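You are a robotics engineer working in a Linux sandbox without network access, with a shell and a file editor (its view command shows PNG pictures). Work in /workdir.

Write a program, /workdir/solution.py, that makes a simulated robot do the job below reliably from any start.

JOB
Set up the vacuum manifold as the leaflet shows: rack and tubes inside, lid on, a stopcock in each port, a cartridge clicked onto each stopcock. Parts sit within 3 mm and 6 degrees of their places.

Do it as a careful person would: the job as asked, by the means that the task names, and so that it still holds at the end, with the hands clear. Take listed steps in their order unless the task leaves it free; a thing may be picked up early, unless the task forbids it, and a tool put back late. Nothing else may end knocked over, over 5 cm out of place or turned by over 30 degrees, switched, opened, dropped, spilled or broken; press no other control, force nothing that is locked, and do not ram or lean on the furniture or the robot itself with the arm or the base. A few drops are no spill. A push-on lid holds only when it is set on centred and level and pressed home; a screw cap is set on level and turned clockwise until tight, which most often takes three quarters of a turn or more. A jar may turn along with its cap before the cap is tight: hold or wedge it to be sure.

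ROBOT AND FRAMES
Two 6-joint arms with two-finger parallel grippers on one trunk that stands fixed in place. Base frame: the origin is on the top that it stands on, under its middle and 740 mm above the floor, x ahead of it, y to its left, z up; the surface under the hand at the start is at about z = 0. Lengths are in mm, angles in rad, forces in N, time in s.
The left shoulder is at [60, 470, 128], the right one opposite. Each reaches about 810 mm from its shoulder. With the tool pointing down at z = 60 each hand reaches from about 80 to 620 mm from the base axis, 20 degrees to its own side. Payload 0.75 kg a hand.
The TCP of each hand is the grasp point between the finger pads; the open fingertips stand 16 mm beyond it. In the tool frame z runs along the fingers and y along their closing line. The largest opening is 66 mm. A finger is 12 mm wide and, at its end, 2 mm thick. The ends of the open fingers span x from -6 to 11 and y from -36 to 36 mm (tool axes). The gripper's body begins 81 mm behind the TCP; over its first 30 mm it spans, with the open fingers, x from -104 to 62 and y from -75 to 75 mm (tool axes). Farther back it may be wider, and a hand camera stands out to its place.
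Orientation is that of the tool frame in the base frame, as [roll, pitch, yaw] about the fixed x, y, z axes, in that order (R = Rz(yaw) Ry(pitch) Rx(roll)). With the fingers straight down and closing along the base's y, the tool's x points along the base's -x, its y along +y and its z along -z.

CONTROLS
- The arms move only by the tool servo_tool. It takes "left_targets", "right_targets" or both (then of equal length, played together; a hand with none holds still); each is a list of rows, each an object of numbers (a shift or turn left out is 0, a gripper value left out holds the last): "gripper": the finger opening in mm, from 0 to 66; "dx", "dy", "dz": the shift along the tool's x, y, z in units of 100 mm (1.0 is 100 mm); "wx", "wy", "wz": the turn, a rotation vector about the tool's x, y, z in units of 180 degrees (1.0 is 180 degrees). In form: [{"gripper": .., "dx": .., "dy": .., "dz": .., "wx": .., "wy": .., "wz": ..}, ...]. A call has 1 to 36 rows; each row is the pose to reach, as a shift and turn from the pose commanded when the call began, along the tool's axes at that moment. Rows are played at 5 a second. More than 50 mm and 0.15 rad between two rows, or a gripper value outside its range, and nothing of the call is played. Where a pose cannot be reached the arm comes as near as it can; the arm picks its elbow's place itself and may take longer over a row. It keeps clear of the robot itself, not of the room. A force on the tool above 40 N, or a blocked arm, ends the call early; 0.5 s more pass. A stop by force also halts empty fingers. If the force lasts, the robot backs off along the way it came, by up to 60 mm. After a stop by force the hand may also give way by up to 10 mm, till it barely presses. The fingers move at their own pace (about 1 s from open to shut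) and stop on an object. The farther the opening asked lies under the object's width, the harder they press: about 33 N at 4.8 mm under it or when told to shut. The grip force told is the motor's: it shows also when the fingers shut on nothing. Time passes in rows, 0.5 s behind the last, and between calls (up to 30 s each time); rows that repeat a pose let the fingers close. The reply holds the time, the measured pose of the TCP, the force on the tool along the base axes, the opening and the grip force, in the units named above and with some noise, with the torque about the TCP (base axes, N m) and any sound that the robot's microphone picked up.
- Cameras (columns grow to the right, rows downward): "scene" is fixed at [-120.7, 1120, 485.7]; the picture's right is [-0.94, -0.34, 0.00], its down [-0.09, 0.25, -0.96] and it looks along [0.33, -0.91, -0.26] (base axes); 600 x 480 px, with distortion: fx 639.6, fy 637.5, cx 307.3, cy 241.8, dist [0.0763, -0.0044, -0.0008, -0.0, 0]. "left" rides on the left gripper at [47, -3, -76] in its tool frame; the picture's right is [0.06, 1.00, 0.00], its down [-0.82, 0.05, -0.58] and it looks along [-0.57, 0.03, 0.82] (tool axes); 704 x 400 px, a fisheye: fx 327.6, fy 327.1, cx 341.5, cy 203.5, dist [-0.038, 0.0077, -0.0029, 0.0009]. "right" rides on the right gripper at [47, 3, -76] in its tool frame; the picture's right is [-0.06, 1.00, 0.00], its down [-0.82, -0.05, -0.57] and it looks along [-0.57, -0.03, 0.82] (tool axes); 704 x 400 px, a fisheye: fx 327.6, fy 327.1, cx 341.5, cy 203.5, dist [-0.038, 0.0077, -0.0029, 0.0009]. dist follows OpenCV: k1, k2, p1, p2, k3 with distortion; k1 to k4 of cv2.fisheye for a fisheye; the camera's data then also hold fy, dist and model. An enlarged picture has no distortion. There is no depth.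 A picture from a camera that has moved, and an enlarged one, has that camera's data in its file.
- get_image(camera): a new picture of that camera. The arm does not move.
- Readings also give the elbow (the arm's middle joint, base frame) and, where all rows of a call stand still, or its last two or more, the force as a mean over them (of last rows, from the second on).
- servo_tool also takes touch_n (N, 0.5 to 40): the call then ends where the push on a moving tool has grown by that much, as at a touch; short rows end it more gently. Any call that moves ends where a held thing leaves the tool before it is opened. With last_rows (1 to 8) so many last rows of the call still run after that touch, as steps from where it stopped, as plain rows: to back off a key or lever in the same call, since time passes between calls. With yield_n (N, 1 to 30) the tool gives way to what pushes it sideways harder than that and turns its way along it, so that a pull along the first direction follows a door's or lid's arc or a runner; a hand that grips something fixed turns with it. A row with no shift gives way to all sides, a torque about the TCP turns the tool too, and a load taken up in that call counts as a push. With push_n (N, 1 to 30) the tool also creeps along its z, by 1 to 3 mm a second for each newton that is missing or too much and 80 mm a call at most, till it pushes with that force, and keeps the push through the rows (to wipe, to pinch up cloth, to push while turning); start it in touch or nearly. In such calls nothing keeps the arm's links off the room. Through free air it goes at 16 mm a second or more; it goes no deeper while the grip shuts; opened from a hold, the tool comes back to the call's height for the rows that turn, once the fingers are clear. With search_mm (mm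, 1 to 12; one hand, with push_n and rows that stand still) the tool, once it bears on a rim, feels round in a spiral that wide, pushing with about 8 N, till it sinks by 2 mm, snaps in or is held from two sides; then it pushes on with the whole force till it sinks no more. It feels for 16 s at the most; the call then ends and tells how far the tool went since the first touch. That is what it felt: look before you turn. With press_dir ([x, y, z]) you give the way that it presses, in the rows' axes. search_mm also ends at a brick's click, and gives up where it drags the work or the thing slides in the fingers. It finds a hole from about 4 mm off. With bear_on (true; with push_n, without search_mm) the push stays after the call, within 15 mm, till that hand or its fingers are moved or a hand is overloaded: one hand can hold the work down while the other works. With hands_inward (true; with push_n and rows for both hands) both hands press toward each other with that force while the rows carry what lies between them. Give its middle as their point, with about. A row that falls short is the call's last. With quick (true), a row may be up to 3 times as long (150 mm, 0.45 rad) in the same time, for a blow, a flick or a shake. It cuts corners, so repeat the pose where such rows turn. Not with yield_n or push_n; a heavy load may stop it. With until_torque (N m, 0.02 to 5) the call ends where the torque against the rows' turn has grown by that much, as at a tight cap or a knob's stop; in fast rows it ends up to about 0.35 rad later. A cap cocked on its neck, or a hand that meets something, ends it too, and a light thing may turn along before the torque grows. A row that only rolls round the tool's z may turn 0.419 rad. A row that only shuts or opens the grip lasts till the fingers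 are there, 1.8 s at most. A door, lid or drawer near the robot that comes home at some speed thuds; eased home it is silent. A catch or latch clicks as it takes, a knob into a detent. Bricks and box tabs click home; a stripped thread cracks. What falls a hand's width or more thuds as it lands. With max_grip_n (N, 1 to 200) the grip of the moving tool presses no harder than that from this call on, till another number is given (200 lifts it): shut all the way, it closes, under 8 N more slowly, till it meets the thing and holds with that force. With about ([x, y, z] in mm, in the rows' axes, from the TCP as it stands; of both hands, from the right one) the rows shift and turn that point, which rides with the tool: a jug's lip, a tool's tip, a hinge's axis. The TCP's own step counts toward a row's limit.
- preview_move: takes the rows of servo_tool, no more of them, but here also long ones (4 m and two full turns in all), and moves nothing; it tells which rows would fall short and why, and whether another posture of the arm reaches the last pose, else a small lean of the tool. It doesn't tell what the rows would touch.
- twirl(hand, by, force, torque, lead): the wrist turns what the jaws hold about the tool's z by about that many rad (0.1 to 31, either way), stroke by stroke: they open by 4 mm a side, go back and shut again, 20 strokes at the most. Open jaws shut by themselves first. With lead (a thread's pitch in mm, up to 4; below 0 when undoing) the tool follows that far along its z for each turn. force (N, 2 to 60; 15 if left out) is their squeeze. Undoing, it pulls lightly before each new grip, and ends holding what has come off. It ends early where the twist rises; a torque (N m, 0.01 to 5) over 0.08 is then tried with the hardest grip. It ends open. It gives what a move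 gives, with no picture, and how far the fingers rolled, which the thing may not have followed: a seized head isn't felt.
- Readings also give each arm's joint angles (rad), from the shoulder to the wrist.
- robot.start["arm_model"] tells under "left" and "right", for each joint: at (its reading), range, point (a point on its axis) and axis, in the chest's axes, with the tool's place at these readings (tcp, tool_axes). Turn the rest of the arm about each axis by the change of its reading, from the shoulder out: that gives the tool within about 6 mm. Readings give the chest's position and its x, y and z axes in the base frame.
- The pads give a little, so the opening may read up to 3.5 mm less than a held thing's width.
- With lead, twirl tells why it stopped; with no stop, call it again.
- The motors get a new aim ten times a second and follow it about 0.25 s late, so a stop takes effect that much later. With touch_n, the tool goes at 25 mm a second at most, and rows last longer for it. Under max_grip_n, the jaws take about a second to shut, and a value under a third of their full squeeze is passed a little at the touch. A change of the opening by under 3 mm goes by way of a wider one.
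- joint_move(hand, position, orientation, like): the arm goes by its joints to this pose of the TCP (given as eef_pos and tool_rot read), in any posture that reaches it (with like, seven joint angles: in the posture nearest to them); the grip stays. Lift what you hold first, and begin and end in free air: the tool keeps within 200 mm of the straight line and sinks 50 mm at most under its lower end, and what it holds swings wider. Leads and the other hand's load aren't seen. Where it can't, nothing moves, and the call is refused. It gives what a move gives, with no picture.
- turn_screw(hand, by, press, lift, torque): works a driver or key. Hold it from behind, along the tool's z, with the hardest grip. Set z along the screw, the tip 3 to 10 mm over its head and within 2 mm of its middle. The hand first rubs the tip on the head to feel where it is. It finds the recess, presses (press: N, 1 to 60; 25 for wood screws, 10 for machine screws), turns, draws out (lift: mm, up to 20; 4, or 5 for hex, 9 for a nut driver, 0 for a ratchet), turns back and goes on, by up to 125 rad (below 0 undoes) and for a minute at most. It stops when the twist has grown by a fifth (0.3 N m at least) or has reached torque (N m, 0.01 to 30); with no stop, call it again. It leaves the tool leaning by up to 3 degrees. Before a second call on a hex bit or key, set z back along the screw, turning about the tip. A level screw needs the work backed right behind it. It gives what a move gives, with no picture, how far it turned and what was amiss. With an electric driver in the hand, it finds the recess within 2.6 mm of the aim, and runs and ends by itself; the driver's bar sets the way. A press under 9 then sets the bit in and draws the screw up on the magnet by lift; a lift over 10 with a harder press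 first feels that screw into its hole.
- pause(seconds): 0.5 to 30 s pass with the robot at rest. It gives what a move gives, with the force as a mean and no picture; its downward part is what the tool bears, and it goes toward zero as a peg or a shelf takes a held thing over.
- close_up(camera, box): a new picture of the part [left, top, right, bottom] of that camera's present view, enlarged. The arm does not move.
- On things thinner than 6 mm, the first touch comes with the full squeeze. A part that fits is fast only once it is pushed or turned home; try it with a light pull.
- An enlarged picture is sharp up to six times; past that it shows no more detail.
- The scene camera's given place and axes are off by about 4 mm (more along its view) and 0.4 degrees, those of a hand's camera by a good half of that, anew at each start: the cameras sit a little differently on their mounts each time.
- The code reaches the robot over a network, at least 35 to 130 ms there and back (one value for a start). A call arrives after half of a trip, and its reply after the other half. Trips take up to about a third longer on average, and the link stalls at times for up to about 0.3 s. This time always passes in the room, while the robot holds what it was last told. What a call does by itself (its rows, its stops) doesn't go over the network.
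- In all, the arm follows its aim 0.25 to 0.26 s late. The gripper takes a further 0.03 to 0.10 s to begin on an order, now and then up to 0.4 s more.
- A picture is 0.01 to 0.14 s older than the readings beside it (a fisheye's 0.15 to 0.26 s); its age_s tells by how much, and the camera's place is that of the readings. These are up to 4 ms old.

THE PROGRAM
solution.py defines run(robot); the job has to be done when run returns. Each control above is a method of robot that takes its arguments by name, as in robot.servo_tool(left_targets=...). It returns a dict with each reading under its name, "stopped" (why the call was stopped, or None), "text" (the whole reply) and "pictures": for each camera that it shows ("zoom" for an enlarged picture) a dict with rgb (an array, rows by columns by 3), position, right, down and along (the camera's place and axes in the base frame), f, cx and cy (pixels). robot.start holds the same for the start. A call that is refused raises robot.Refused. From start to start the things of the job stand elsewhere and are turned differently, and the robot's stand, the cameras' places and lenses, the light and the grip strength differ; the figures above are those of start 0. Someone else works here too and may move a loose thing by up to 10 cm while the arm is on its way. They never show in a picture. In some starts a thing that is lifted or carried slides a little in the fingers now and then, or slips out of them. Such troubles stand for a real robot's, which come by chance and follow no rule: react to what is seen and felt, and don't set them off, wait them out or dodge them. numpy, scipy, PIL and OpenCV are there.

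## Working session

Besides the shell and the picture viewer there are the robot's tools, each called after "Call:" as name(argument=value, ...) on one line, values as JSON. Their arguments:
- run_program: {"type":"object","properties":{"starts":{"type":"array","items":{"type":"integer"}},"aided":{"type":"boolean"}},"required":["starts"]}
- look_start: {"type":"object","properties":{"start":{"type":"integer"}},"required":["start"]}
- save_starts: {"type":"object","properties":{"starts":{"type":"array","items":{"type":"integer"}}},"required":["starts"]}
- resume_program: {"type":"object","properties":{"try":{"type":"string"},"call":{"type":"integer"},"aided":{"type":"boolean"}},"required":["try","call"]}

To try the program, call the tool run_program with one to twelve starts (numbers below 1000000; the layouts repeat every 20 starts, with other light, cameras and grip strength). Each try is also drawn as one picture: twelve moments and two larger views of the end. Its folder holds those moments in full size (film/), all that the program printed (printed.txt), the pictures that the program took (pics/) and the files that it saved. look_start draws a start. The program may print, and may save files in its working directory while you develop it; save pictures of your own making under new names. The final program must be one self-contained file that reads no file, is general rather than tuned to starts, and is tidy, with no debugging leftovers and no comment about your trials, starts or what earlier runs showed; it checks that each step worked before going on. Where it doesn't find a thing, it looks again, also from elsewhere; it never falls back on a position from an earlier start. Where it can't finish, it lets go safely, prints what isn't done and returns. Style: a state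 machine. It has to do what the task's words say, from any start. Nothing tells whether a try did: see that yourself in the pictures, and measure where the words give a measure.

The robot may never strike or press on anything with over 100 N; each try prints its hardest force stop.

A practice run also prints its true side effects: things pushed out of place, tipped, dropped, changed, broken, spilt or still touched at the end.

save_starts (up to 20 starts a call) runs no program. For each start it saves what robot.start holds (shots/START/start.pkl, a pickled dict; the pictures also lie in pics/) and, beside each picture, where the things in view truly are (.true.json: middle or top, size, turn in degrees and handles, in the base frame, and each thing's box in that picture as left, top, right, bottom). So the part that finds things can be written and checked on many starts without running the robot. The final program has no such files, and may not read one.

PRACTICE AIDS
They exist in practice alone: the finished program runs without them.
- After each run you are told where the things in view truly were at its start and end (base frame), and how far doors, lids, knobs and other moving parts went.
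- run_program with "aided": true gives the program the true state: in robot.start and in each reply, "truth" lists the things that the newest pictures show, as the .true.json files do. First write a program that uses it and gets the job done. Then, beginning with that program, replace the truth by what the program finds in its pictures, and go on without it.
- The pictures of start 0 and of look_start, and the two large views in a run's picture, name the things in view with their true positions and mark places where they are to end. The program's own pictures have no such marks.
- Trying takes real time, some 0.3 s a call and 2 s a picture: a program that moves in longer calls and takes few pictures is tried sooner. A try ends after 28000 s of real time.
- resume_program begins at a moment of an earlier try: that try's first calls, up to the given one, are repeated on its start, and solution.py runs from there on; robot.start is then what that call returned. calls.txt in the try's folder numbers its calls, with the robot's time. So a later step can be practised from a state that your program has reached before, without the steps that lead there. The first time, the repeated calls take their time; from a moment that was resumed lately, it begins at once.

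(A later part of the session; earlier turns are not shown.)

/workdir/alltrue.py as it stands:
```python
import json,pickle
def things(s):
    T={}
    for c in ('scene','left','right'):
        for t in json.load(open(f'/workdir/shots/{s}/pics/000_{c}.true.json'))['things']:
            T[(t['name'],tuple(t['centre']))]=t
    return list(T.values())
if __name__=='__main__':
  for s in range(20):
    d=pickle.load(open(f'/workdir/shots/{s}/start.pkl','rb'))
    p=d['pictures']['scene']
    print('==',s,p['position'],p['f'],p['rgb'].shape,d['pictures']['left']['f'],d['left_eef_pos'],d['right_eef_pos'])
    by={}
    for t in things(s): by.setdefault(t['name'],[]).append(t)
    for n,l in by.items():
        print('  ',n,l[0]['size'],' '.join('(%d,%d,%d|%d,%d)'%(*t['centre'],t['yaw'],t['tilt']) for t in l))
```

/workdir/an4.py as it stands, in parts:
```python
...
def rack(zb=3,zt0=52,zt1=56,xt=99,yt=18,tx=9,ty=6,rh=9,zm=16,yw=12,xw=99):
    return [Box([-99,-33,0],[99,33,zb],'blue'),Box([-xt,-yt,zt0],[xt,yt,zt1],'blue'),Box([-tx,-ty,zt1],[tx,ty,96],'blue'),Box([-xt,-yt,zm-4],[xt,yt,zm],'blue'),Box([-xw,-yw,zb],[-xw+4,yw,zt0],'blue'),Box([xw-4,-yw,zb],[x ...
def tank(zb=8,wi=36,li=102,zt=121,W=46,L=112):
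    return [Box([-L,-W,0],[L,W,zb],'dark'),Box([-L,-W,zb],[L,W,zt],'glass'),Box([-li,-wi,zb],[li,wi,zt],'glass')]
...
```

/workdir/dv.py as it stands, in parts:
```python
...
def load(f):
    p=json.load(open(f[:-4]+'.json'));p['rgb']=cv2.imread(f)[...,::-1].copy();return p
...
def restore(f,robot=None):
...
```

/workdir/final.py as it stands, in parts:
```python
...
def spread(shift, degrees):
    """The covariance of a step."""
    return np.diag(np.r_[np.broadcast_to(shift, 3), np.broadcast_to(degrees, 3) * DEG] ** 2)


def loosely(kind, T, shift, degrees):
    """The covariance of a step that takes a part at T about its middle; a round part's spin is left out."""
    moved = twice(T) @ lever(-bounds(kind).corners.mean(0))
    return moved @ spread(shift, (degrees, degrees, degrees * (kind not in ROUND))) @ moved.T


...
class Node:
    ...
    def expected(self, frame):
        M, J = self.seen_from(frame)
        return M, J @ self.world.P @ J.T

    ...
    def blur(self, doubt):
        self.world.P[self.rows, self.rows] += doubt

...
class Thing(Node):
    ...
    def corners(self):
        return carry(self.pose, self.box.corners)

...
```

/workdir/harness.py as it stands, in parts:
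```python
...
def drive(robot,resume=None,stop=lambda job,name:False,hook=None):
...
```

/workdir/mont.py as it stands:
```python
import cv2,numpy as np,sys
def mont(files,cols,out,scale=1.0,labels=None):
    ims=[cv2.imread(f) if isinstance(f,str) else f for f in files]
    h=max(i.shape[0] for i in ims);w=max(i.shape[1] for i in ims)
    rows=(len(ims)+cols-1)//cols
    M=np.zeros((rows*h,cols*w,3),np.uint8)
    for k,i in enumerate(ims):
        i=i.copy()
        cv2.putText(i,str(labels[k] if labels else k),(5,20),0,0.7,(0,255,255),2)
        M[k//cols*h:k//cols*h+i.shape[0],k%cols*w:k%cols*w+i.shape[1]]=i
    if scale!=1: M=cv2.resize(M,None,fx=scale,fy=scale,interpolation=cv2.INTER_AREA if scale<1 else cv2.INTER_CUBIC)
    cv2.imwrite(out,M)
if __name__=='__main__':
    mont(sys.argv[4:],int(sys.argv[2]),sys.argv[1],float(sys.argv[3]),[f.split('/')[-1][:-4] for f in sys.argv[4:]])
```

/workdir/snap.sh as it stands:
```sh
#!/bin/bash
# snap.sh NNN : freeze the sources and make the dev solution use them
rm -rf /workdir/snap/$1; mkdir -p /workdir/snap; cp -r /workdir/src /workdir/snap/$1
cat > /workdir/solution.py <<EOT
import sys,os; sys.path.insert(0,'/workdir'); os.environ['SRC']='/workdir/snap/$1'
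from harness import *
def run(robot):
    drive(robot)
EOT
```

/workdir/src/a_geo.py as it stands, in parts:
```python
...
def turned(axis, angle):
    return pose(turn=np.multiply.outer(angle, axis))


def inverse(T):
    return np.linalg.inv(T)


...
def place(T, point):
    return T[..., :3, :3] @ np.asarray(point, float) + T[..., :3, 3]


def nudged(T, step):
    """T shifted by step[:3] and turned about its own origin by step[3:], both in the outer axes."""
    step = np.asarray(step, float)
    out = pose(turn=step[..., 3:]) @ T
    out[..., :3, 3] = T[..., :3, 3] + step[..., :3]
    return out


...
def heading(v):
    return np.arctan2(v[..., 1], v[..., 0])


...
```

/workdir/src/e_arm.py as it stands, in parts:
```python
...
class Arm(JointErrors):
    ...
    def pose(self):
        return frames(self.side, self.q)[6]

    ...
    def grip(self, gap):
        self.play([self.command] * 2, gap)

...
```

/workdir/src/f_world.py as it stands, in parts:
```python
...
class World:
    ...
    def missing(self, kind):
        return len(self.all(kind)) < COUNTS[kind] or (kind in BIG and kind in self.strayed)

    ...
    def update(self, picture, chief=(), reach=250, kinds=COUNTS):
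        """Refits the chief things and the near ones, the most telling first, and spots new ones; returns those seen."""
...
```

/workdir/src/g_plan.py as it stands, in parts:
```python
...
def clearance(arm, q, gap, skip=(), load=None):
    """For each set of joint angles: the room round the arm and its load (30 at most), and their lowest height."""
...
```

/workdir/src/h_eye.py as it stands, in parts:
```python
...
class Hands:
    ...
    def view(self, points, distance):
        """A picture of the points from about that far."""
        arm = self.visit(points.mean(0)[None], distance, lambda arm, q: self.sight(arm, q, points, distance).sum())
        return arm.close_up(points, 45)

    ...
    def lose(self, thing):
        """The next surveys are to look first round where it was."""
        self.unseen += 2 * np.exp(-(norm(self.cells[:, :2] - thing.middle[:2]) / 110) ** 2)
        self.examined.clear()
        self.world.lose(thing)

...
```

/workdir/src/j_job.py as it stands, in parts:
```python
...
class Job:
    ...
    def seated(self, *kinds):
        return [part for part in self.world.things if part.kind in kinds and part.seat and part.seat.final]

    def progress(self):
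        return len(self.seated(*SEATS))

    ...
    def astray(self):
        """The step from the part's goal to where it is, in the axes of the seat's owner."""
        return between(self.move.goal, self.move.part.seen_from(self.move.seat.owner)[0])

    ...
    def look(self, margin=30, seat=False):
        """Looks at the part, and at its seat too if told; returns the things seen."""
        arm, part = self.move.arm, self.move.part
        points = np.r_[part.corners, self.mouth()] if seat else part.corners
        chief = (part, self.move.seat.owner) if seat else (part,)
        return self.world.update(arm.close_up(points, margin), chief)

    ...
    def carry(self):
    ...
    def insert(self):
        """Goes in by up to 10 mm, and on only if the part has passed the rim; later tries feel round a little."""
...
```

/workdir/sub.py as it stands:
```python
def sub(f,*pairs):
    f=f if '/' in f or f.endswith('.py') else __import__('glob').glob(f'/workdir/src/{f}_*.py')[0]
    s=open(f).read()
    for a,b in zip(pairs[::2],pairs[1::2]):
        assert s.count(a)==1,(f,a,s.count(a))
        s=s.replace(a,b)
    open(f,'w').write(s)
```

```bash
cd /workdir; grep -v "TEXT.*head pan" runs/041_start205/log.txt | cut -c1-220 | sed -n 22,75p; cat dv.py see.py
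```

```text
c60 p24 163s search cartr+9 pT+8 cartr+10
c62 p25 169s search stopc+8 lid+10
c64 p26 169s search 
FOUND [1, 1, 1, 1, 1, 1, 6, 6, 6]{0: [690, 694, 694, 690, 694], -90: [635, 637, 639, 639]}
c64 p26 169s choose 
c64 p26 178s inspect tank+7 rack+6 lid+8 stopc+9 stopc+6
c67 p27 178s choose 
c67 p27 181s inspect tank+7 stopc+7
c69 p28 181s choose == rack at (180.4 273.6 51.6) left cost 2.3 tilt 0 seat (0.0 0.0 14.5) 
c69 p28 193s approach (-0.8 1.4 69.5)(-0.1 -0.3 0.1) gap 23.8 rack+10 tank+9
c74 p29 195s close_in (0.5 0.9 24.9)(-0.1 -0.1 0.0) gap 23.8 rack+9
c76 p30 200s grasp (1.3 -0.2 0.6)(0.1 0.2 -0.1) gap 13.5 
c78 p30 204s lift (0.7 0.1 1.0)(-0.0 -0.1 -0.1) gap 13.5 rack*+9 tube+9 tT+9
c80 p31 215s carry (1.3 -2.3 123.7)(-0.1 -0.1 -0.1) rack*+10 tank+7 rack*+8 tank+9 leafl+7 rack*+9 tank+8
c86 p34 217s align (-1.4 -0.2 114.9)(-0.1 0.2 -0.1) rack*+9
c88 p35 232s insert (13.8 2.5 37.7)(1.6 -4.5 -0.2) 
!! press: the rack has missed its seat
c92 p35 234s press (13.5 2.2 37.8)(1.4 -4.3 -0.1) rack*-1(c0.0l0.0s3) stopc+6 stopc+9
c95 p36 236s recover 
c96 p36 243s lift (1.0 -0.0 0.9)(0.0 0.0 -0.1) gap 13.3 rack*-1(c0.0l0.0s0) rack*-2(c0.1l0.1s7)
c99 p38 255s carry (-2.3 1.6 129.7)(0.0 -0.3 0.2) rack*-2(c0.1l0.0s0) tank+8 rack*-2(c0.1l0.0s0) tank-7(c0.1l0.5s0) rack*-4(c0.4l0.1s4)
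c106 p41 258s align (-1.5 0.3 117.9)(0.0 -0.2 0.1) rack*-4(c0.5l0.1s5) tank+8
c108 p42 273s insert (10.5 4.7 36.2)(1.6 -3.7 0.0) 
!! press: the rack has missed its seat
c111 p42 276s press (11.9 5.0 36.4)(1.7 -4.2 0.2) rack*-3(c0.3l0.1s13) stopc+9 stopc+10 tank+7
c114 p43 277s recover 
c115 p43 284s lift (1.0 -0.0 0.8)(0.0 0.0 -0.1) gap 13.3 rack*-2(c0.1l0.0s4) tank+6 rack*-3(c0.4l0.1s10) tank+7
c118 p45 295s carry (0.2 0.7 125.0)(0.1 -0.1 0.2) rack*-4(c0.5l0.1s6) tank+8 rack*-4(c0.5l0.1s2) tank+9 rack*-5(c0.6l0.1s5) tank+7
c125 p48 297s align (-0.4 0.1 115.1)(-0.0 0.1 0.1) rack*-5(c0.5l0.1s9)
c127 p49 312s insert (10.1 3.8 35.6)(1.6 -3.6 -0.1) 
!! press: the rack has missed its seat
c130 p49 314s press (10.4 3.9 35.9)(1.6 -3.8 0.0) rack*-2(c0.1l0.1s0) stopc+9 stopc+10
c133 p50 316s recover 
c134 p50 322s lift (1.0 0.0 0.8)(0.0 0.0 -0.1) gap 13.2 rack*-4(c0.5l0.1s14) rack*-1(c0.0l0.0s0)
c137 p52 332s carry (-11.9 0.1 131.3)(-0.7 9.0 -0.0) rack*-8(c0.9l0.1s8) tank+8 rack*-5(c0.6l0.0s2) tank+7 rack*+8 tank+9
c144 p55 336s align (-1.3 -0.3 115.3)(-0.1 0.3 0.1) rack*+8 tank+9
c146 p56 351s insert (2.3 -1.5 1.9)(-0.3 -0.4 -0.1) 
c149 p56 353s press (-1.5 -0.1 2.8)(0.5 -0.5 -0.1) rack*+9 stopc+9 stopc+8
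c152 p57 358s right (-1.6 -0.7 1.2)(0.2 -0.1 -0.2) 
c153 p57 360s press (-1.9 -0.2 1.0)(0.3 -0.2 -0.1) rack*+9 stopc+9 stopc+9
c156 p58 364s right (-1.6 -0.9 2.1)(0.1 0.1 -0.2) 
c157 p58 367s press (-0.9 -1.0 1.2)(-0.1 -0.2 -0.1) rack*+9 stopc+8 stopc+8
c160 p59 372s release (-0.6 -0.4 1.2)(0.2 -0.3 -0.2) 
c162 p59 372s check (-0.9 -1.0 0.7)(0.1 -0.2 -0.1) rack+10 tank+7 stopc+9 stopc+9
c163 p60 372s choose == tube at (383.6 324.8 49.0) left cost 2.9 tilt 15 seat (82.0 0.0 4.0) 
c163 p60 381s approach (0.2 3.1 68.8)(0.0 -0.0 -0.1) gap 26.4 tube+9
c167 p61 383s close_in (0.3 -0.2 25.1)(-0.0 -0.2 -0.0) gap 26.4 tube+9
c169 p62 388s grasp (-0.7 -0.7 0.7)(0.4 -0.1 -0.3) gap 14.4 
c171 p62 392s lift (-0.7 -1.2 0.9)(0.8 -0.4 -0.4) gap 14.4 tube*+8
c173 p63 398s carry (-0.1 0.2 66.9)(-0.1 0.1 0.0) tube*+7 tank+6 rack+9
c175 p64 400s align (0.7 1.1 56.0)(0.0 0.1 0.0) tube*+7 tank-5(c0.5l0.4s2) rack+10
c177 p65 411s insert (1.3 -0.4 0.8)(-0.1 -0.3 -0.1) 
c180 p65 414s press (-0.3 -0.7 0.4)(-0.1 -0.1 -0.1) tube*+9 tank+7 rack+10
c183 p66 419s release (0.0 -1.0 0.9)(-0.1 -0.1 -0.2) 
import json,pickle,glob,sys,time,os
for _f in sorted(glob.glob(os.environ.get('SRC','/workdir/src')+'/[a-y]_*.py')): exec(compile(open(_f).read(),_f,'exec'))
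from mont import mont
import lib
np.set_printoptions(precision=2,suppress=True,linewidth=200)
def load(f):
    p=json.load(open(f[:-4]+'.json'));p['rgb']=cv2.imread(f)[...,::-1].copy();return p
def edger(solids,pic,px=5):
    return lambda M: outline(solids,inverse(M)[:3,3],max(px*norm(M[:3,3])/pic.f,.3))
def overlay(rgb,pic,items,k=1.,crop=False,gamma=1):
    img=(255*(rgb[...,::-1]/255.)**gamma).astype(np.uint8);img=cv2.resize(img,None,fx=k,fy=k,interpolation=cv2.INTER_CUBIC if k>1 else cv2.INTER_AREA);al=[]
    for it in items:
        solids,M=it[:2];col=it[2] if len(it)>2 else (0,255,0)
        P=outline(solids,inverse(M)[:3,3],max(5*norm(M[:3,3])/pic.f/k,.2))[0];u=pic.pixels(carry(M,P));u=(u[pic.shows(u)]+.5)*k-.5;al.append(u)
        for p in u: cv2.circle(img,(int(p[0]*16),int(p[1]*16)),10,col,-1,cv2.LINE_AA,4)
    if crop and len(np.concatenate(al)):
        u=np.concatenate(al);a=np.maximum(u.min(0)-25,0).astype(int);b=(u.max(0)+25).astype(int);img=img[a[1]:b[1],a[0]:b[0]]
    return img
def shape(make,p0,views,iters=4,prior=.05,verbose=False):
    "views: dicts pic,M,S,(M0),(args); joint refinement of shape parameters"
    from scipy.spatial import cKDTree
    p=np.array(p0,float)
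    for it in range(iters):
        A=np.eye(len(p))*prior;b=prior*(np.array(p0)-p)
        for v in views:
            pic=v['pic'];mk=lambda p:make(*p,**v.get('args',{}));sol=mk(p);M0=v.get('M0',v['M'])
            F=Fit(pic,edger(sol,pic),v['M'],M0,v['S'],(6,3,2))
            if not F.count: continue
            M=v['M']=F.M;v['fit']=F;eye=inverse(M)[:3,3]
            P,T,S,C=edger(sol,pic)(M);Q=carry(M,P);at=pic.pixels(Q);k=pic.shows(at);P,T,S,C,Q,at=P[k],T[k],S[k],C[k],Q[k],at[k]
            al=unit(pic.pixels(carry(M,P+.1*T))-at);n=al[:,::-1]*[-1,1];n*=np.sign(((pic.pixels(carry(M,P+.1*S))-at)*n).sum(1))[:,None]
            off,st=Fit.peaks(pic,at,al,n,C,8);sg=3 if it<iters-2 else 1.5;w=st/(1+(off/sg)**2)**2;j=w.argmax(1);r=np.arange(len(P));w=w[r,j];e=off[r,j]
            sl=np.c_[n,-(n*Q[:,:2]).sum(1)/Q[:,2]]*pic.f/Q[:,2:];J=np.c_[sl,np.cross(Q-M[:3,3],sl)];Js=[]
            def cloud(sol):
                E=[x for s in sol for x in s.edges(eye,.25)];return np.concatenate([x[0] for x in E]),np.concatenate([x[1] for x in E])
            for i in range(len(p)):
                pp=p.copy();pp[i]+=.1;Pc,Tc=cloud(mk(pp));jj=cKDTree(Pc).query(P)[1];d=Pc[jj]-P;d-=(d*Tc[jj]).sum(1)[:,None]*Tc[jj];d[norm(d)>.4]=0;d[norm(d)<.006]=0
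                Js.append(((d@M[:3,:3].T)*sl).sum(1)/.1)
            Js=np.array(Js).T;W=w*.15;Si=np.linalg.inv(v['S']);Hi=np.linalg.inv((J.T*W)@J+Si);B=(Js.T*W)@J
            A+=(Js.T*W)@Js-B@Hi@B.T;b+=(Js.T*W)@e-B@Hi@((J.T*W)@e-Si@between(M0,M))
        p+=np.linalg.solve(A,b)
        if verbose: print(p)
    return p,np.sqrt(np.diag(np.linalg.inv(A)))
class Fake:
    def __init__(s,st): s.start=pickle.load(open(f'/workdir/shots/{st%20}/start.pkl','rb'))
COL={'tank':(0,255,0),'rack':(0,255,255),'lid':(0,0,255),'tube tray':(255,0,255),'parts tray':(255,255,0),'tube':(0,128,255),'stopcock':(255,0,0),'cartridge':(0,0,255),'leaflet':(0,200,0),'fingertips':(0,255,0)}
def draw(rgb,pic,w,k=1.,gamma=.8,only=None):
    img=(255*(rgb[...,::-1]/255.)**gamma).astype(np.uint8);img=cv2.resize(img,None,fx=k,fy=k,interpolation=cv2.INTER_CUBIC if k>1 else cv2.INTER_AREA)
    for t in w.things:
        M=t.seen_from(pic.arm.lens)[0]
        if M[2,3]<20 or (only and t.kind not in only) or w.share(pic,t.kind,M,t)==0: continue
        P=w.edges(pic,t.kind,t)(M)[0];u=pic.pixels(carry(M,P));u=(u[pic.shows(u)]+.5)*k-.5
        for p in u[::1 if k>.8 else 2]: cv2.circle(img,(int(p[0]*16),int(p[1]*16)),10,COL[t.kind],-1,cv2.LINE_AA,4)
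    return img
import copyreg,os
class Recorder:
    "dev only: saves the world before each picture is used, so that the vision can be replayed offline"
    def __init__(s,h,root=None):
        s.n=0;os.makedirs('st',exist_ok=True);s.root=root or h
        Recorder.me=s
    def save(s,name,obj):
        class P(pickle.Pickler):
            def persistent_id(self,o): return 'robot' if hasattr(o,'servo_tool') else None
        with open(f'st/{name}.pkl','wb') as f: P(f).dump(obj)
def restore(f,robot=None):
    class U(pickle.Unpickler):
        def persistent_load(self,i): return robot
    out=U(open(f,'rb')).load()
    (out[0] if isinstance(out,tuple) else out).world.__dict__.setdefault('seams',{0:[744],-90:[638]})
    for t in (out[0] if isinstance(out,tuple) else out).world.nodes:
        if isinstance(t,Arm) and not hasattr(t,'waves'): t.waves={}
        if isinstance(t,Thing): t.solids,t.box=SHAPES[t.kind],bounds(t.kind);t.__dict__.setdefault('settled',False)
    return out
_develop=Arm.develop
def _dev(self,data):
    r=getattr(Recorder,'me',None)
    if r: r.save(f'p{r.n:03d}',(r.root,self));r.n+=1
    return _develop(self,data)
Arm.develop=_dev
def shot(run,i):
    "the state just before picture i, and that picture"
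    root,a=restore(f'/workdir/runs/{run}/st/p{i:03d}.pkl');p=load(sorted(glob.glob(f'/workdir/runs/{run}/pics/*zoom.png'))[i-len(glob.glob(f'/workdir/runs/{run}/st/p*.pkl'))])
    return root,a,p,a.develop(p)
from harness import *
def see(run,ii,cols=3,k=.85,raw=False):
    fs=[]
    for i in ii:
        job,a,p,pic=shot(run,i);w=job.world
        if not raw: w.update(pic)
        f=f'/tmp/o{len(fs):02d}.png';cv2.imwrite(f,draw(p['rgb'],pic,w,k));fs.append(f)
    mont(fs,cols,'v/a.png',1,[str(i) for i in ii])
if __name__=='__main__':
    ii=[int(x) for x in sys.argv[2].split(',')];see(sys.argv[1],ii,min(len(ii),3 if len(ii)<7 else 4),.85 if len(ii)<7 else .64,len(sys.argv)>3)
```

```bash
cd /workdir; cat > q.py <<'E'
from harness import *
import re
for d in sorted(glob.glob('runs/03[3-79]_start*')+glob.glob('runs/041_start*')):
    run=d.split('/')[1]
    if not os.path.exists(d+'/log.txt'): continue
    L=[l for l in open(d+'/log.txt') if re.match(r'c\d+ p',l)]
    for i,l in enumerate(L):
        if ' align ' in l and 'rack*' in l:
            c=int(L[i+1].split()[0][1:]);p=int(l.split()[1][1:])
            try:
                job,name,n=restore(f'{d}/st/c{c:04d}.pkl');tr=pickle.load(open(f'{d}/st/t{p:03d}.pkl','rb'))
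            except Exception as e: print(run,'err',e);break
            T={t['name']:t for t in tr}
            tk=[t for n,t in T.items() if 'tank' in n or 'manifold' in n or 'basin' in n or 'chamber' in n];rk=[t for n,t in T.items() if 'rack' in n]
            if not tk or not rk: print(run,list(T));break
            tk,rk=tk[0],rk[0]
            w=job.world;tank,rack=w.the('tank'),w.the('rack')
            Wt=turned(Z,tk['yaw']*DEG) 
            if np.cos(heading(tank.pose[:3,0])-tk['yaw']*DEG)<0: Wt=turned(Z,tk['yaw']*DEG+np.pi)
            Wt[:3,3]=np.array(tk['centre'])+Wt[:3,1]*10;Wt[2,3]=0
            true=place(inverse(Wt),rk['centre']);M,S=rack.expected(tank);est=place(M,(0,0,48))
            print(run,'true',true,'est',est,'err',est-true,'sd',np.sqrt(np.diag(S))[:3],'tilt',round(np.arccos(-job.move.grip[2,2])/DEG),'|',L[i+1].split(' ',3)[3][:50].strip())
            break
E
OMP_NUM_THREADS=1 python q.py
```

```text
033_start106 true [  3.87  -0.57 178.  ] est [  0.89  -0.42 178.64] err [-2.98  0.14  0.64] sd [0.53 0.49 0.89] tilt 28 | insert (1.1 -1.0 1.4)(-0.1 -0.1 0.1)
033_start109 true [ -0.17  -0.15 178.  ] est [  0.45  -0.5  177.08] err [ 0.61 -0.35 -0.92] sd [0.49 0.3  0.81] tilt 0 | insert (0.4 1.7 0.1)(0.1 -0.1 0.1)
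033_start110 true [  0.  -1. 179.] est [ -0.34  -0.79 179.25] err [-0.34  0.21  0.25] sd [1.99 0.34 0.71] tilt 15 | insert (1.9 2.2 1.1)(0.3 -0.3 0.0)
033_start111 true [  2.  -2. 178.] est [  0.72  -2.38 178.46] err [-1.28 -0.38  0.46] sd [0.51 0.26 0.61] tilt 15 | insert (2.3 0.8 0.5)(0.1 -0.4 -0.1)
033_start112 true [  0.56  -0.8  178.  ] est [  0.57  -0.62 177.72] err [ 0.01  0.18 -0.28] sd [0.55 0.29 0.63] tilt 15 | insert (-1.3 -0.1 0.7)(-0.0 0.1 -0.0)
033_start113 true [ -0.56  -2.02 177.  ] est [ -0.59  -1.76 177.6 ] err [-0.03  0.26  0.6 ] sd [1.29 0.32 0.64] tilt 15 | insert (2.2 -0.5 1.6)(-0.1 -0.4 0.1)
033_start114 true [  0.98  -1.51 178.  ] est [  0.3   -0.41 178.33] err [-0.67  1.11  0.33] sd [1.33 0.34 0.75] tilt 15 | insert (1.5 -0.0 1.0)(0.0 -0.0 -0.0)
033_start115 true [ -0.3    0.05 178.  ] est [ -1.4   -1.04 178.82] err [-1.1  -1.09  0.82] sd [0.8  0.44 0.98] tilt 15 | insert (0.8 1.2 1.2)(0.2 -0.1 -0.1)
034_start116 true [  0.6    0.42 179.  ] est [  0.45   0.7  178.69] err [-0.15  0.28 -0.31] sd [0.54 0.31 0.81] tilt 0 | insert (0.3 0.9 0.7)(0.1 -0.0 0.2)
034_start117 true [  0.52  -0.01 173.  ] est [  0.44   0.48 172.93] err [-0.08  0.5  -0.07] sd [0.62 0.6  0.78] tilt 0 | insert (-0.7 0.0 0.4)(0.0 0.2 -0.2)
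034_start118 true [  2.42   1.41 175.  ] est [  1.11   0.87 175.53] err [-1.31 -0.54  0.53] sd [0.65 0.32 0.74] tilt 0 | insert (0.6 0.1 1.5)(0.1 -0.2 -0.1)
034_start119 true [ -1.45  -0.06 178.  ] est [ -0.38   0.49 178.39] err [1.07 0.55 0.39] sd [0.49 0.28 0.7 ] tilt 0 | insert (-1.8 0.2 0.9)(-0.1 0.2 0.1)
034_start120 true [  0.47  -1.01 180.  ] est [  0.65  -0.89 178.5 ] err [ 0.18  0.12 -1.5 ] sd [0.82 1.08 1.01] tilt 0 | insert (1.0 1.3 -0.7)(0.1 -0.1 -0.1)
034_start121 true [ -1.63  -2.9  179.  ] est [ -0.06  -2.53 179.36] err [1.57 0.38 0.36] sd [0.5  0.25 0.53] tilt 15 | insert (0.7 -0.0 0.7)(-0.0 -0.1 -0.2)
034_start122 true [  1.15   0.94 177.  ] est [  2.04   0.26 178.4 ] err [ 0.89 -0.68  1.4 ] sd [0.55 0.3  0.81] tilt 15 | insert (0.3 -0.8 2.0)(-0.1 -0.1 0.1)
034_start123 true [ -1.   3. 180.] est [ -1.52   2.82 180.08] err [-0.52 -0.18  0.08] sd [0.51 0.34 0.74] tilt 15 | insert (1.5 0.7 0.9)(0.0 -0.1 0.1)
036_start124 true [  0.1   -0.95 171.  ] est [  0.52  -0.94 177.21] err [0.42 0.   6.21] sd [0.5  0.33 0.69] tilt 15 | insert (-0.3 3.5 6.5)(0.8 0.1 -0.1)
036_start125 true [ -0.83   0.02 177.  ] est [ -0.51   0.08 178.  ] err [0.31 0.06 1.  ] sd [0.49 0.34 0.74] tilt 0 | insert (0.9 -0.4 1.9)(-0.0 -0.2 0.0)
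036_start126 true [ -0.85   1.37 177.  ] est [ -1.63   1.45 176.4 ] err [-0.79  0.08 -0.6 ] sd [0.61 0.45 1.02] tilt 28 | insert (0.3 -0.0 1.3)(-0.1 -0.0 0.1)
036_start127 true [ -1.2   -0.07 178.  ] est [ -1.03  -0.42 178.5 ] err [ 0.17 -0.35  0.5 ] sd [0.48 0.28 0.76] tilt 0 | insert (0.4 0.5 1.0)(0.0 -0.1 -0.0)
036_start128 true [  0.71   0.75 183.  ] est [  0.06   1.37 184.07] err [-0.65  0.62  1.07] sd [0.44 0.31 0.69] tilt 28 | insert (0.4 -1.2 1.5)(-0.1 -0.3 -0.1)
036_start129 true [  1.15   0.38 178.  ] est [  0.6   -0.18 177.23] err [-0.55 -0.56 -0.77] sd [0.55 0.55 1.14] tilt 0 | insert (0.1 0.8 0.8)(0.1 -0.1 0.1)
036_start132 true [ -0.4   -0.52 175.  ] est [  0.11  -0.26 175.67] err [0.51 0.26 0.67] sd [0.48 0.38 0.84] tilt 15 | insert (-1.8 -0.6 1.0)(0.0 0.3 -0.1)
036_start138 true [  0.85  -0.19 178.  ] est [  0.2   -1.03 177.86] err [-0.65 -0.84 -0.14] sd [0.5  0.35 0.78] tilt 0 | insert (0.2 0.2 0.7)(0.2 -0.1 -0.1)
037_start130 true [  0.  -2. 179.] est [  0.34  -1.5  178.  ] err [ 0.34  0.5  -1.  ] sd [0.71 0.31 0.6 ] tilt 15 | insert (-0.9 0.8 0.7)(0.1 0.1 0.2)
037_start131 true [ -3.   0. 177.] est [ -2.54   0.32 177.44] err [0.46 0.32 0.44] sd [0.62 0.28 0.7 ] tilt 15 | insert (1.7 0.5 1.7)(0.1 -0.4 -0.1)
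037_start133 true [ -1.83   1.9  180.  ] est [ -1.28   1.31 179.63] err [ 0.55 -0.59 -0.37] sd [0.46 0.29 0.66] tilt 15 | insert (0.3 0.1 0.3)(0.0 -0.1 0.2)
037_start134 true [  0.25   1.4  176.  ] est [ -0.89   1.05 176.41] err [-1.14 -0.35  0.41] sd [0.58 0.31 0.77] tilt 15 | insert (-0.2 0.6 0.8)(0.1 0.2 -0.0)
039_start202 true [  0.05   0.05 177.  ] est [  0.33  -0.1  176.92] err [ 0.28 -0.15 -0.08] sd [0.45 0.3  0.8 ] tilt 15 | insert (-0.0 -0.7 1.0)(-0.0 0.1 -0.0)
041_start204 true [  3.2   -0.32 174.  ] est [  2.25  -0.01 175.17] err [-0.96  0.31  1.17] sd [0.39 0.27 0.65] tilt 15 | insert (2.0 0.6 1.7)(-0.0 -0.3 -0.2)
041_start205 true [ -3.82   0.07 177.  ] est [ -1.28  -0.14 177.41] err [ 2.54 -0.21  0.41] sd [0.9  0.42 0.8 ] tilt 0 | insert (13.8 2.5 37.7)(1.6 -4.5 -0.2)
041_start206 true [  0.93   0.01 178.  ] est [  0.04  -0.2  177.9 ] err [-0.88 -0.2  -0.1 ] sd [0.51 0.49 0.88] tilt 28 | insert (-0.6 0.9 -0.0)(0.1 0.3 0.1)
041_start207 true [  0.67   1.16 181.  ] est [  1.44   0.55 181.94] err [ 0.77 -0.61  0.94] sd [0.5  0.32 0.73] tilt 0 | insert (0.4 0.2 1.1)(0.1 -0.0 -0.0)
041_start222 true [ -0.73   2.14 174.  ] est [ -0.66   1.14 174.57] err [ 0.08 -1.    0.57] sd [0.44 0.31 0.89] tilt 15 | insert (0.7 1.7 1.5)(0.3 -0.1 0.0)
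041_start234 true [  2.92  -1.03 178.  ] est [  2.02  -0.38 178.66] err [-0.9   0.64  0.66] sd [0.64 0.28 0.7 ] tilt 15 | insert (-0.7 0.3 0.5)(-0.1 0.2 0.0)
041_start237 true [  0.52  -0.01 173.  ] est [  0.64   0.46 173.6 ] err [0.12 0.47 0.6 ] sd [0.42 0.28 0.64] tilt 0 | insert (-0.2 -0.5 1.1)(-0.0 0.1 0.0)
```

```bash
cd /workdir; cat sub.py; cat > q2.py <<'E'
from sub import sub
# A
sub('j','''        none_left = len(self.world.all(kind)) == len(self.seated(kind))
        return none_left or self.world.missing(SEATS[kind][0]) or (kind in BIG and self.world.missing(kind))
''','''        none_left = len(self.world.all(kind)) == len(self.seated(kind))
        return none_left or any(map(self.world.missing, {'tank', SEATS[kind][0]} | {kind} & set(BIG)))
''','''        tank = self.world.all('tank')
        points = np.concatenate([carry(part.pose, part.box.corners[1::2] + Z) for part in parts or tank])
        self.world.update(self.hands.view(points, 270), parts + tank, 400)
        return self.choose
''','''        tank = self.world.the('tank')
        points = np.concatenate([carry(part.pose, part.box.corners[1::2] + Z) for part in parts or [tank]])
        if tank.gone(self.world.update(self.hands.view(points, 270), parts + [tank], 400), 2):
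            self.hands.lose(tank)
        return self.choose
''','''            gone = seat.depth and seat.owner.misses and all(thing.base is not seat.owner.base for thing in seen)
            if glances and gone:
''','''            if glances and seat.depth and seat.owner.gone(seen, 1):
''')
sub('d','''    def leeway(self):
''','''    def gone(self, seen, misses):
        """Whether it has been missed that often, and nothing of its stack is among the things seen."""
        return self.misses >= misses and all(thing.base is not self.base for thing in seen)

    def swing(self, degrees):
        """The covariance of a held part's turn about the line between the pads."""
        step = np.r_[np.cross(Y, self.local[:3, 3]), Y] * degrees * DEG
        return np.outer(step, step)

    def leeway(self):
''','''        if self.kind in BIG and not self.seat and not isinstance(self.parent, Arm):
            return spread((3, 3, .1), (.05, .05, 2))
        return loosely(self.kind, self.local, 5 if self.kind in BIG else 3, 400 / self.box.size)
''','''        if self.kind in BIG and not (self.seat or self.held):
            return spread((3, 3, .1), (.05, .05, 2))
        loose = loosely(self.kind, self.local, 5 if self.kind in BIG else 3, 400 / self.box.size)
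        return loose + self.swing(10 * (self.kind in BIG and self.held))
''','''    @property
    def base(self):
''','''    @property
    def held(self):
        return isinstance(self.parent, Arm)

    @property
    def base(self):
''')
sub('f','elif isinstance(thing.parent, Arm):','elif thing.held:')
sub('g','''for thing in arm.world.things
               if thing not in skip and not isinstance(thing.parent, Arm)]''','''for thing in arm.world.things
               if thing not in skip and not thing.held]''','clearance(arm, q, OPEN, load=arm.held)','clearance(arm, q, OPEN)')
# B, C
sub('h','''        """Goes to the view of one of the targets that is worth most for the way to it."""
        options = []
        for arm in [arm for arm in self.arms if arm.held] or self.arms:
''','''        """Takes a free hand to the view of one of the targets that is worth most for the way to it."""
        options = []
        for arm in (arm for arm in self.arms if not arm.held):
''','if not arm.held and arm.gap < OPEN - 5:','if arm.gap < OPEN - 5:',
'''            if thing.kind in BIG and thing.misses > 1 and not (thing.seat or self.world.missing(thing.kind)):
''','''            stands = thing.kind in BIG and not (thing.seat or thing.held or self.world.missing(thing.kind))
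            if stands and thing.misses > 1:
''')
# D
sub('i','''def sunk(part, seat):
    """Whether the part is down in its seat all round."""
    bottom = carry(inverse(seat.pose) @ part.pose, part.box.corners[::2])
    return bottom[:, 2].max() < (SUNK[part.kind] if seat.final else seat.depth * .6)
''','''def hang(part, seat):
    """How high the part's bottom is over its seat, at the highest corner."""
    return carry(inverse(seat.pose) @ part.pose, part.box.corners[::2])[:, 2].max()


def sunk(part, seat):
    """Whether the part is down in its seat all round."""
    return hang(part, seat) < (SUNK[part.kind] if seat.final else seat.depth * .6)
''')
sub('j','''    def holding(self):
''','''    def entered(self):
        """Whether the part has passed the rim; the rack has to be seen to, as it may swing in the fingers unfelt."""
        part, seat = self.move.part, self.move.seat
        if part.kind != 'rack':
            return self.astray()[2] < seat.depth - (1 if part.kind in MARKS and seat.final else 3)
        part.blur(part.swing(3))
        return (part in self.look(8, True) or part in self.look(50)) and hang(part, seat) < seat.depth - 3

    def holding(self):
''','''        jams = self.count['jam']
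        for peck in range(4 if jams else 1):
            aside = turned(Z, 2.1 * peck + 2.4 * jams)[:2, 0] * (peck > 0) * min(.8 + .2 * jams, 2)
''','''        jams = self.count['jam']
        radius = min(.8 + .2 * jams, 2) + (part.kind == 'rack')
        for peck in range(4 if jams else 1):
            aside = turned(Z, 2.1 * peck + 2.4 * jams)[:2, 0] * (peck > 0) * radius
''','''            if self.astray()[2] < seat.depth - (1 if part.kind in MARKS and seat.final else 3):
''','''            if self.entered():
''')
E
python q2.py; grep -n "isinstance(.*Arm" src/*
```

```text
def sub(f,*pairs):
    f=f if '/' in f or f.endswith('.py') else __import__('glob').glob(f'/workdir/src/{f}_*.py')[0]
    s=open(f).read()
    for a,b in zip(pairs[::2],pairs[1::2]):
        assert s.count(a)==1,(f,a,s.count(a))
        s=s.replace(a,b)
    open(f,'w').write(s)
src/d_filter.py:114:        return isinstance(self.parent, Arm)
```

```bash
cd /workdir; cat > q2.py <<'E'
from sub import sub
sub('j','''        none_left = len(self.world.all(kind)) == len(self.seated(kind))
        return none_left or any(map(self.world.missing, {'tank', SEATS[kind][0]} | {kind} & set(BIG)))
''','''        needed = ['tank', SEATS[kind][0]] + [kind] * (kind in BIG)
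        return len(self.world.all(kind)) == len(self.seated(kind)) or any(map(self.world.missing, needed))
''')
E
python q2.py; ./snap.sh 042; cat > solution.py <<'E'
import sys,os; sys.path.insert(0,'/workdir'); os.environ['SRC']='/workdir/snap/042'
from harness import *
def run(robot):
    drive(robot,'/workdir/runs/041_start202/st/c0060.pkl',lambda job,name: name=='choose' and job.progress()>=1)
E
OMP_NUM_THREADS=1 timeout 500 python dry.py v 0 2>&1 | tail -5
```

```text
0 OK 14 Rl2 Tl3 Tl3 Tl2 Tl2 Tl2 Tl2 Lr3 sr8 Sr3 Sr3 Sl3 Sr3 Sl3 cr19 cr11 cr9 cr9 cr8 cr7
```

Call:
resume_program(try="041_start202", call=60, aided=true)

```text
start 202: the program ran to its end; ended at 220 s after 39 calls; force stops 0; side effects: none; picture: runs/042_start202/film.png
truly, at the start (base frame, mm): vacuum tank middle [190.0, -66.0, 61.0], turned -174.0 degrees; collection rack middle [250.0, 270.0, 52.0], turned -90.0 degrees; collection tube middle [365.0, 332.0, 49.0], turned -90.0 degrees; collection tube middle [365.0, 270.0, 49.0], turned -90.0 degrees; collection tube middle [365.0, 208.0, 49.0], turned -90.0 degrees; collection tube middle [450.0, 332.0, 49.0], turned -90.0 degrees; collection tube middle [450.0, 270.0, 49.0], turned -90.0 degrees; collection tube middle [450.0, 208.0, 49.0], turned -90.0 degrees; manifold lid middle [245.0, -280.0, 24.0], turned -90.0 degrees; stopcock middle [482.0, -42.0, 19.0], turned 29.0 degrees; stopcock middle [420.0, -30.0, 19.0], turned 145.0 degrees; stopcock middle [138.0, -303.0, 5.0], turned -85.0 degrees; stopcock middle [131.0, -284.0, 19.0], turned 72.0 degrees; stopcock middle [332.0, -249.0, 23.0], turned -17.0 degrees; stopcock middle [447.0, -467.0, 19.0], turned 56.0 degrees; extraction cartridge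 middle [416.0, 39.0, 9.0], turned -5.0 degrees
truly, at the end (base frame, mm): vacuum tank middle [245.0, -40.0, 61.0], turned -172.0 degrees; collection rack middle [246.0, -50.0, 63.0], turned 8.0 degrees; collection tube middle [365.0, 332.0, 49.0], turned -90.0 degrees; collection tube middle [365.0, 270.0, 49.0], turned -90.0 degrees; collection tube middle [365.0, 208.0, 49.0], turned -90.0 degrees; collection tube middle [450.0, 332.0, 49.0], turned -90.0 degrees; collection tube middle [450.0, 270.0, 49.0], turned -90.0 degrees; collection tube middle [450.0, 208.0, 49.0], turned -90.0 degrees; manifold lid middle [245.0, -280.0, 24.0], turned -90.0 degrees; stopcock middle [482.0, -42.0, 19.0], turned 29.0 degrees; stopcock middle [420.0, -30.0, 19.0], turned 145.0 degrees; stopcock middle [138.0, -303.0, 5.0], turned -85.0 degrees; stopcock middle [131.0, -284.0, 19.0], turned 72.0 degrees; stopcock middle [332.0, -249.0, 23.0], turned -17.0 degrees; stopcock middle [447.0, -467.0, 19.0], turned 56.0 degrees; extraction cartridge middle [416.0, 39.0, 9.0], turned -5.0 degrees
cpu 7 [1, 0, 0, 0, 0] troubles 0
```

```bash
cd /workdir; grep -v "TEXT.*head pan" runs/042_start202/log.txt | cut -c1-220; grep -v "TEXT.*head pan" runs/041_start204/log.txt | grep "choose ==\| carry " | cut -c1-150
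```

```text
c60 p0 145s inspect tank-3(c0.0l0.0s10) pT+8 rack+7 lid+8
c62 p1 145s choose 
c62 p1 147s inspect tank-2(c0.0l0.1s6) pT+8 lid+6
c64 p2 147s choose 
c64 p2 151s survey lid+9 pT+9
c66 p3 151s search 
c66 p3 151s choose 
c66 p3 154s survey lid+8 pT+9 rack+7
c68 p4 154s search 
c68 p4 154s choose 
c68 p4 157s survey rack+8 tT+6 NEW:tank79
c70 p5 157s search 
c70 p5 157s choose == rack at (249.3 270.3 52.2) left cost 3.5 tilt 15 seat (0.0 0.0 14.5) 
c70 p5 174s approach (0.6 0.4 69.8)(-0.1 -0.0 0.1) gap 26.0 rack+7
c75 p6 176s close_in (-0.1 0.9 24.6)(0.1 0.1 0.1) gap 26.0 rack+7
c77 p7 181s grasp (0.0 0.5 -0.5)(-0.3 0.1 0.2) gap 15.1 
c79 p7 186s lift (0.2 0.3 -0.8)(-0.1 0.1 0.2) gap 15.1 rack*+8
c81 p8 195s carry (-0.4 0.6 124.7)(-0.1 0.0 0.3) rack*+8 tank+8 rack*+9 tank+8 rack*+8 tank+8
c87 p11 197s align (-0.5 -1.1 115.1)(-0.2 0.1 -0.1) rack*+8
c89 p12 212s insert (0.9 -0.6 1.5)(0.1 -0.2 -0.1) rack*+7 tank+9
c93 p13 214s press (-0.6 0.1 1.4)(0.2 0.2 -0.1) rack*+7 lid+9 tank+8
c96 p14 220s release (-1.0 -0.5 1.5)(-0.0 0.2 -0.1) 
c98 p14 220s check (-0.2 -0.5 1.0)(-0.1 0.1 0.1) rack+6
c56 p23 141s choose == rack at (182.1 258.4 51.6) left cost 3.5 tilt 15 seat (0.0 0.0 14.5) 
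c66 p26 168s carry (2.6 -1.2 128.5)(0.2 0.3 -0.3) rack*+8 tank+7 rack*+8 tank+8 rack*+7 tank+8
c87 p33 200s choose == tube at (387.6 293.4 49.0) left cost 3.8 tilt 15 seat (-82.0 0.0 4.0) 
c97 p36 226s carry (-4.0 -3.2 72.6)(0.0 0.1 0.1) tube*-6(c0.6l0.4s0) tank-5(c0.6l0.3s1) rack+6
c110 p40 248s choose == tube at (381.4 233.7 48.9) left cost 3.0 tilt 15 seat (-52.0 0.0 4.0) 
c120 p43 273s carry (3.9 -0.2 68.8)(-0.1 0.0 -0.0) tube*+8 tank+6 rack+10
c133 p47 294s choose == tube at (375.0 172.6 48.9) left cost 3.0 tilt 15 seat (-22.0 0.0 4.0) 
c143 p50 318s carry (0.3 -2.4 69.8)(-0.3 -0.1 0.1) tube*+8 rack+10 tank+6
c156 p54 339s choose == tube at (296.3 244.4 48.9) left cost 2.6 tilt 0 seat (22.0 0.0 4.0) 
c166 p57 363s carry (3.2 -0.5 70.8)(-0.0 -0.1 -0.1) tube*+8 rack+9 tank+8
c179 p61 384s choose == tube at (303.7 306.2 48.9) left cost 2.5 tilt 0 seat (52.0 0.0 4.0) 
c189 p64 407s carry (2.4 -1.9 72.8)(-0.1 0.0 -0.3) tube*+8 rack+9 tank+7
c202 p68 429s choose == tube at (289.3 183.5 48.9) left cost 2.7 tilt 0 seat (82.0 0.0 4.0) 
c212 p71 461s carry (-0.3 -3.0 69.3)(-0.4 -0.1 -0.1) tube*+8 rack-5(c0.4l0.3s3) tank-4(c0.4l0.1s1) rack+7 tank-5(c0.5l0.1s1) tube+9 tube*+8 rack+8 tan
c234 p79 495s choose == rack at (332.8 -0.8 62.6) right cost 2.1 tilt 0 seat (0.0 0.0 14.5) 
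c263 p88 544s choose == lid at (241.9 -281.3 23.6) right cost 2.4 tilt 0 seat (0.0 0.0 114.0) 
c273 p91 575s carry (4.0 4.1 21.2)(0.1 -1.1 -0.2) lid*+9 tank+8 rack+8 lid*+9 tank+8 lid*+8 tT-4(c0.4l0.3s2)
c289 p97 593s choose == stopcock at (404.2 -304.9 23.5) right cost 2.6 tilt 15 seat (-52.0 0.0 18.8) 
c299 p100 618s carry (0.0 -2.1 29.0)(0.0 0.2 0.3) stopc*+8 lid+8
c311 p104 636s choose == stopcock at (117.2 -135.2 14.1) right cost 2.2 tilt 0 seat (52.0 0.0 18.8) 
c321 p107 662s carry (0.4 2.7 30.5)(0.3 0.0 0.1) stopc*+8 lid+8
c335 p111 683s choose == stopcock at (321.3 -156.6 18.7) right cost 2.7 tilt 0 seat (82.0 0.0 18.8) 
c345 p114 709s carry (-2.9 -1.2 27.6)(-0.0 -1.2 -0.8) stopc*+7 lid+8
c357 p118 727s choose == stopcock at (535.4 -400.4 7.5) right cost 7.9 tilt 90 seat (130.7 -24.5 9.5) RELAY 
c368 p122 758s carry (-2.1 -0.3 18.5)(0.2 -0.1 0.0) 
c374 p124 766s choose == stopcock at (115.0 -39.1 12.3) right cost 10.6 tilt 75 seat (-82.0 0.0 18.8) 
c384 p127 797s carry (-1.6 -1.1 30.9)(-0.4 0.2 0.2) stopc*+7 lid+9
c403 p134 832s choose == stopcock at (487.0 -29.0 19.0) right cost 5.1 tilt 45 seat (-22.0 0.0 18.8) 
c413 p137 858s carry (4.3 -5.8 31.8)(-0.2 0.1 0.8) stopc*+8 lid+7 stopc+8 stopc+7
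c425 p141 877s choose == stopcock at (412.7 6.4 151.5) right cost 2.3 tilt 30 seat (-82.0 0.0 18.8) 
c441 p146 905s choose == stopcock at (412.5 -98.9 16.0) right cost 3.1 tilt 15 seat (22.0 0.0 18.8) 
c451 p149 927s carry (0.7 -0.2 28.0)(0.3 0.0 0.1) stopc*+8 lid+9 stopc+8
c463 p153 944s choose == cartridge at (402.6 -245.6 13.7) right cost 7.9 tilt 78 seat (0.0 0.0 28.7) 
c473 p156 974s carry (1.3 0.5 24.2)(-0.0 0.1 0.2) cartr*+9 stopc+7 lid+7
c487 p160 995s choose == cartridge at (382.1 -397.4 18.3) right cost 8.5 tilt 55 seat (0.0 0.0 28.7) 
c497 p163 1031s carry (1.0 2.3 24.7)(0.1 -0.0 -0.2) cartr*+8 stopc-4(c0.4l0.3s1) cartr+8 cartr*+9 lid+8 cartr+7 stopc+8 stopc+6 stopc+7 stopc+6 cartr*
c515 p169 1052s choose == cartridge at (420.3 -501.3 9.2) right cost 9.3 tilt 55 seat (0.0 0.0 28.7) 
c525 p172 1089s carry (-0.7 0.3 25.6)(0.4 0.2 -0.1) cartr*+9 stopc+8 stopc+7 lid+10 cartr*+9
c543 p178 1110s choose == cartridge at (499.8 -101.6 8.4) right cost 6.8 tilt 90 seat (88.9 -54.5 9.5) RELAY 
c553 p181 1141s carry (1.1 -0.2 19.1)(-0.0 -0.1 0.2) cartr*+8 tank+10
c559 p183 1149s choose == cartridge at (126.2 -47.3 7.1) right cost 11.5 tilt 78 seat (0.0 0.0 28.7) 
c569 p186 1183s carry (2.1 0.5 26.3)(-0.1 -0.0 -0.0) cartr*+9 stopc+8 cartr+10 lid+7
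c584 p190 1204s choose == cartridge at (510.0 -374.9 20.2) right cost 5.9 tilt 90 seat (172.1 32.1 9.5) RELAY 
c594 p193 1235s carry (0.5 0.1 17.2)(0.0 -0.2 -0.3) cartr*+8
c600 p195 1243s choose == cartridge at (137.5 40.5 7.5) right cost 6.6 tilt 78 seat (0.0 0.0 28.7) 
c610 p198 1274s carry (3.3 -0.2 21.7)(-0.1 -0.4 0.2) cartr*+9 stopc+8 cartr+10 cartr+10 lid+8
c624 p202 1294s choose == cartridge at (198.6 -115.8 8.2) right cost 6.5 tilt 90 seat (155.6 -31.1 9.5) RELAY 
c635 p205 1332s carry (-0.2 -0.3 18.7)(0.3 0.1 0.0) cartr*+9
c642 p207 1340s choose == cartridge at (133.7 -1.3 7.2) right cost 11.1 tilt 78 seat (0.0 0.0 28.7) 
c652 p210 1363s carry (-2.4 2.8 28.3)(-0.2 0.1 -0.0) cartr*+9 stopc+8 lid+9
```

```bash
cd /workdir; cat > mk.sh <<'E'
#!/bin/bash
# mk.sh SNAP RUN CALL DX DY DYAW MORE : resume with the tank's belief shifted; stops after MORE further parts
cat > /workdir/solution.py <<EOT
import sys,os; sys.path.insert(0,'/workdir'); os.environ['SRC']='/workdir/snap/$1'
from harness import *
def run(robot):
    S={}
    def hook(job,spy,log):
        t=job.world.the('tank');t.local=nudged(t.local,($4,$5,0,0,0,$6*DEG));S['p']=job.progress()
    drive(robot,'/workdir/runs/$2/st/c%04d.pkl'%$3,lambda job,name: name=='choose' and job.progress()>=S['p']+$7,hook)
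EOT
E
chmod +x mk.sh; ./mk.sh 042 041_start204 66 -40 60 5 1
```

```text
(no output)
```

Call:
resume_program(try="041_start204", call=66, aided=true)

```text
start 204: the program ran to its end; ended at 223 s after 30 calls; force stops 0; side effects: none; picture: runs/043_start204/film.png
truly, at the start (base frame, mm): vacuum tank middle [333.0, 7.0, 61.0], turned -173.0 degrees; collection rack middle [181.0, 258.0, 52.0], turned -96.0 degrees; collection tube middle [302.0, 307.0, 49.0], turned -96.0 degrees; collection tube middle [295.0, 245.0, 49.0], turned -96.0 degrees; collection tube middle [288.0, 184.0, 49.0], turned -96.0 degrees; collection tube middle [386.0, 297.0, 49.0], turned -96.0 degrees; collection tube middle [380.0, 236.0, 49.0], turned -96.0 degrees; collection tube middle [373.0, 174.0, 49.0], turned -96.0 degrees; manifold lid middle [245.0, -280.0, 24.0], turned -90.0 degrees; stopcock middle [120.0, -135.0, 19.0], turned -70.0 degrees; stopcock middle [531.0, -397.0, 12.0], turned 85.0 degrees; stopcock middle [412.0, -96.0, 19.0], turned -167.0 degrees; stopcock middle [487.0, -26.0, 19.0], turned -56.0 degrees; stopcock middle [406.0, -301.0, 23.0], turned -155.0 degrees; stopcock middle [322.0, -156.0, 19.0], turned -49.0 degrees; extraction cartridge middle [405.0, -242.0, 12.0], turned -23.0 degrees
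truly, at the end (base frame, mm): vacuum tank middle [333.0, 7.0, 61.0], turned -173.0 degrees; collection rack middle [333.0, -1.0, 63.0], turned 7.0 degrees; collection tube middle [302.0, 307.0, 49.0], turned -96.0 degrees; collection tube middle [295.0, 245.0, 49.0], turned -96.0 degrees; collection tube middle [288.0, 184.0, 49.0], turned -96.0 degrees; collection tube middle [386.0, 297.0, 49.0], turned -96.0 degrees; collection tube middle [380.0, 236.0, 49.0], turned -96.0 degrees; collection tube middle [373.0, 174.0, 49.0], turned -96.0 degrees; manifold lid middle [245.0, -280.0, 24.0], turned -90.0 degrees; stopcock middle [120.0, -135.0, 19.0], turned -70.0 degrees; stopcock middle [531.0, -397.0, 12.0], turned 85.0 degrees; stopcock middle [412.0, -96.0, 19.0], turned -167.0 degrees; stopcock middle [487.0, -26.0, 19.0], turned -56.0 degrees; stopcock middle [406.0, -301.0, 23.0], turned -155.0 degrees; stopcock middle [322.0, -156.0, 19.0], turned -49.0 degrees; extraction cartridge middle [405.0, -242.0, 12.0], turned -23.0 degrees
cpu 6 [1, 0, 0, 0, 0] troubles 0
```

```bash
cd /workdir; grep -v "TEXT.*head pan" $(ls -d runs/* | tail -1)/log.txt | cut -c1-260; ./mk.sh 042 041_start204 143 -50 -45 -5 1
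```

```text
c66 p0 168s carry (84.1 22.1 166.6)(-13.8 -28.1 16.2) rack*+8 rack*+9 tank-1(c0.0l0.1s0)
c70 p2 176s find_owner lid+9 pT+9 tT+8 NEW:tank85
c73 p3 190s carry (0.9 1.1 126.3)(0.1 0.2 -0.1) rack*+8 tank+7 rack*+8 tank+8 rack*+7
c80 p6 193s align (1.4 -0.4 117.4)(-0.1 -0.0 -0.4) rack*+7 tank+7
c82 p7 208s insert (1.2 1.5 1.1)(0.1 -0.2 -0.1) rack*+7
c86 p8 211s press (-0.1 2.3 0.5)(0.2 0.1 -0.2) rack*-6(c0.5l0.3s0) cartr+6 tank+7
c89 p9 215s right (1.5 -0.8 0.9)(0.2 -0.1 -0.1) 
c90 p9 218s press (0.8 -0.8 0.7)(0.1 0.1 -0.1) rack*+6 cartr+6
c93 p10 223s release (2.0 -2.3 0.7)(-0.1 -0.2 -0.1) 
c95 p10 223s check (1.2 -1.7 0.7)(-0.3 -0.1 -0.1) rack+7 tank+7
```

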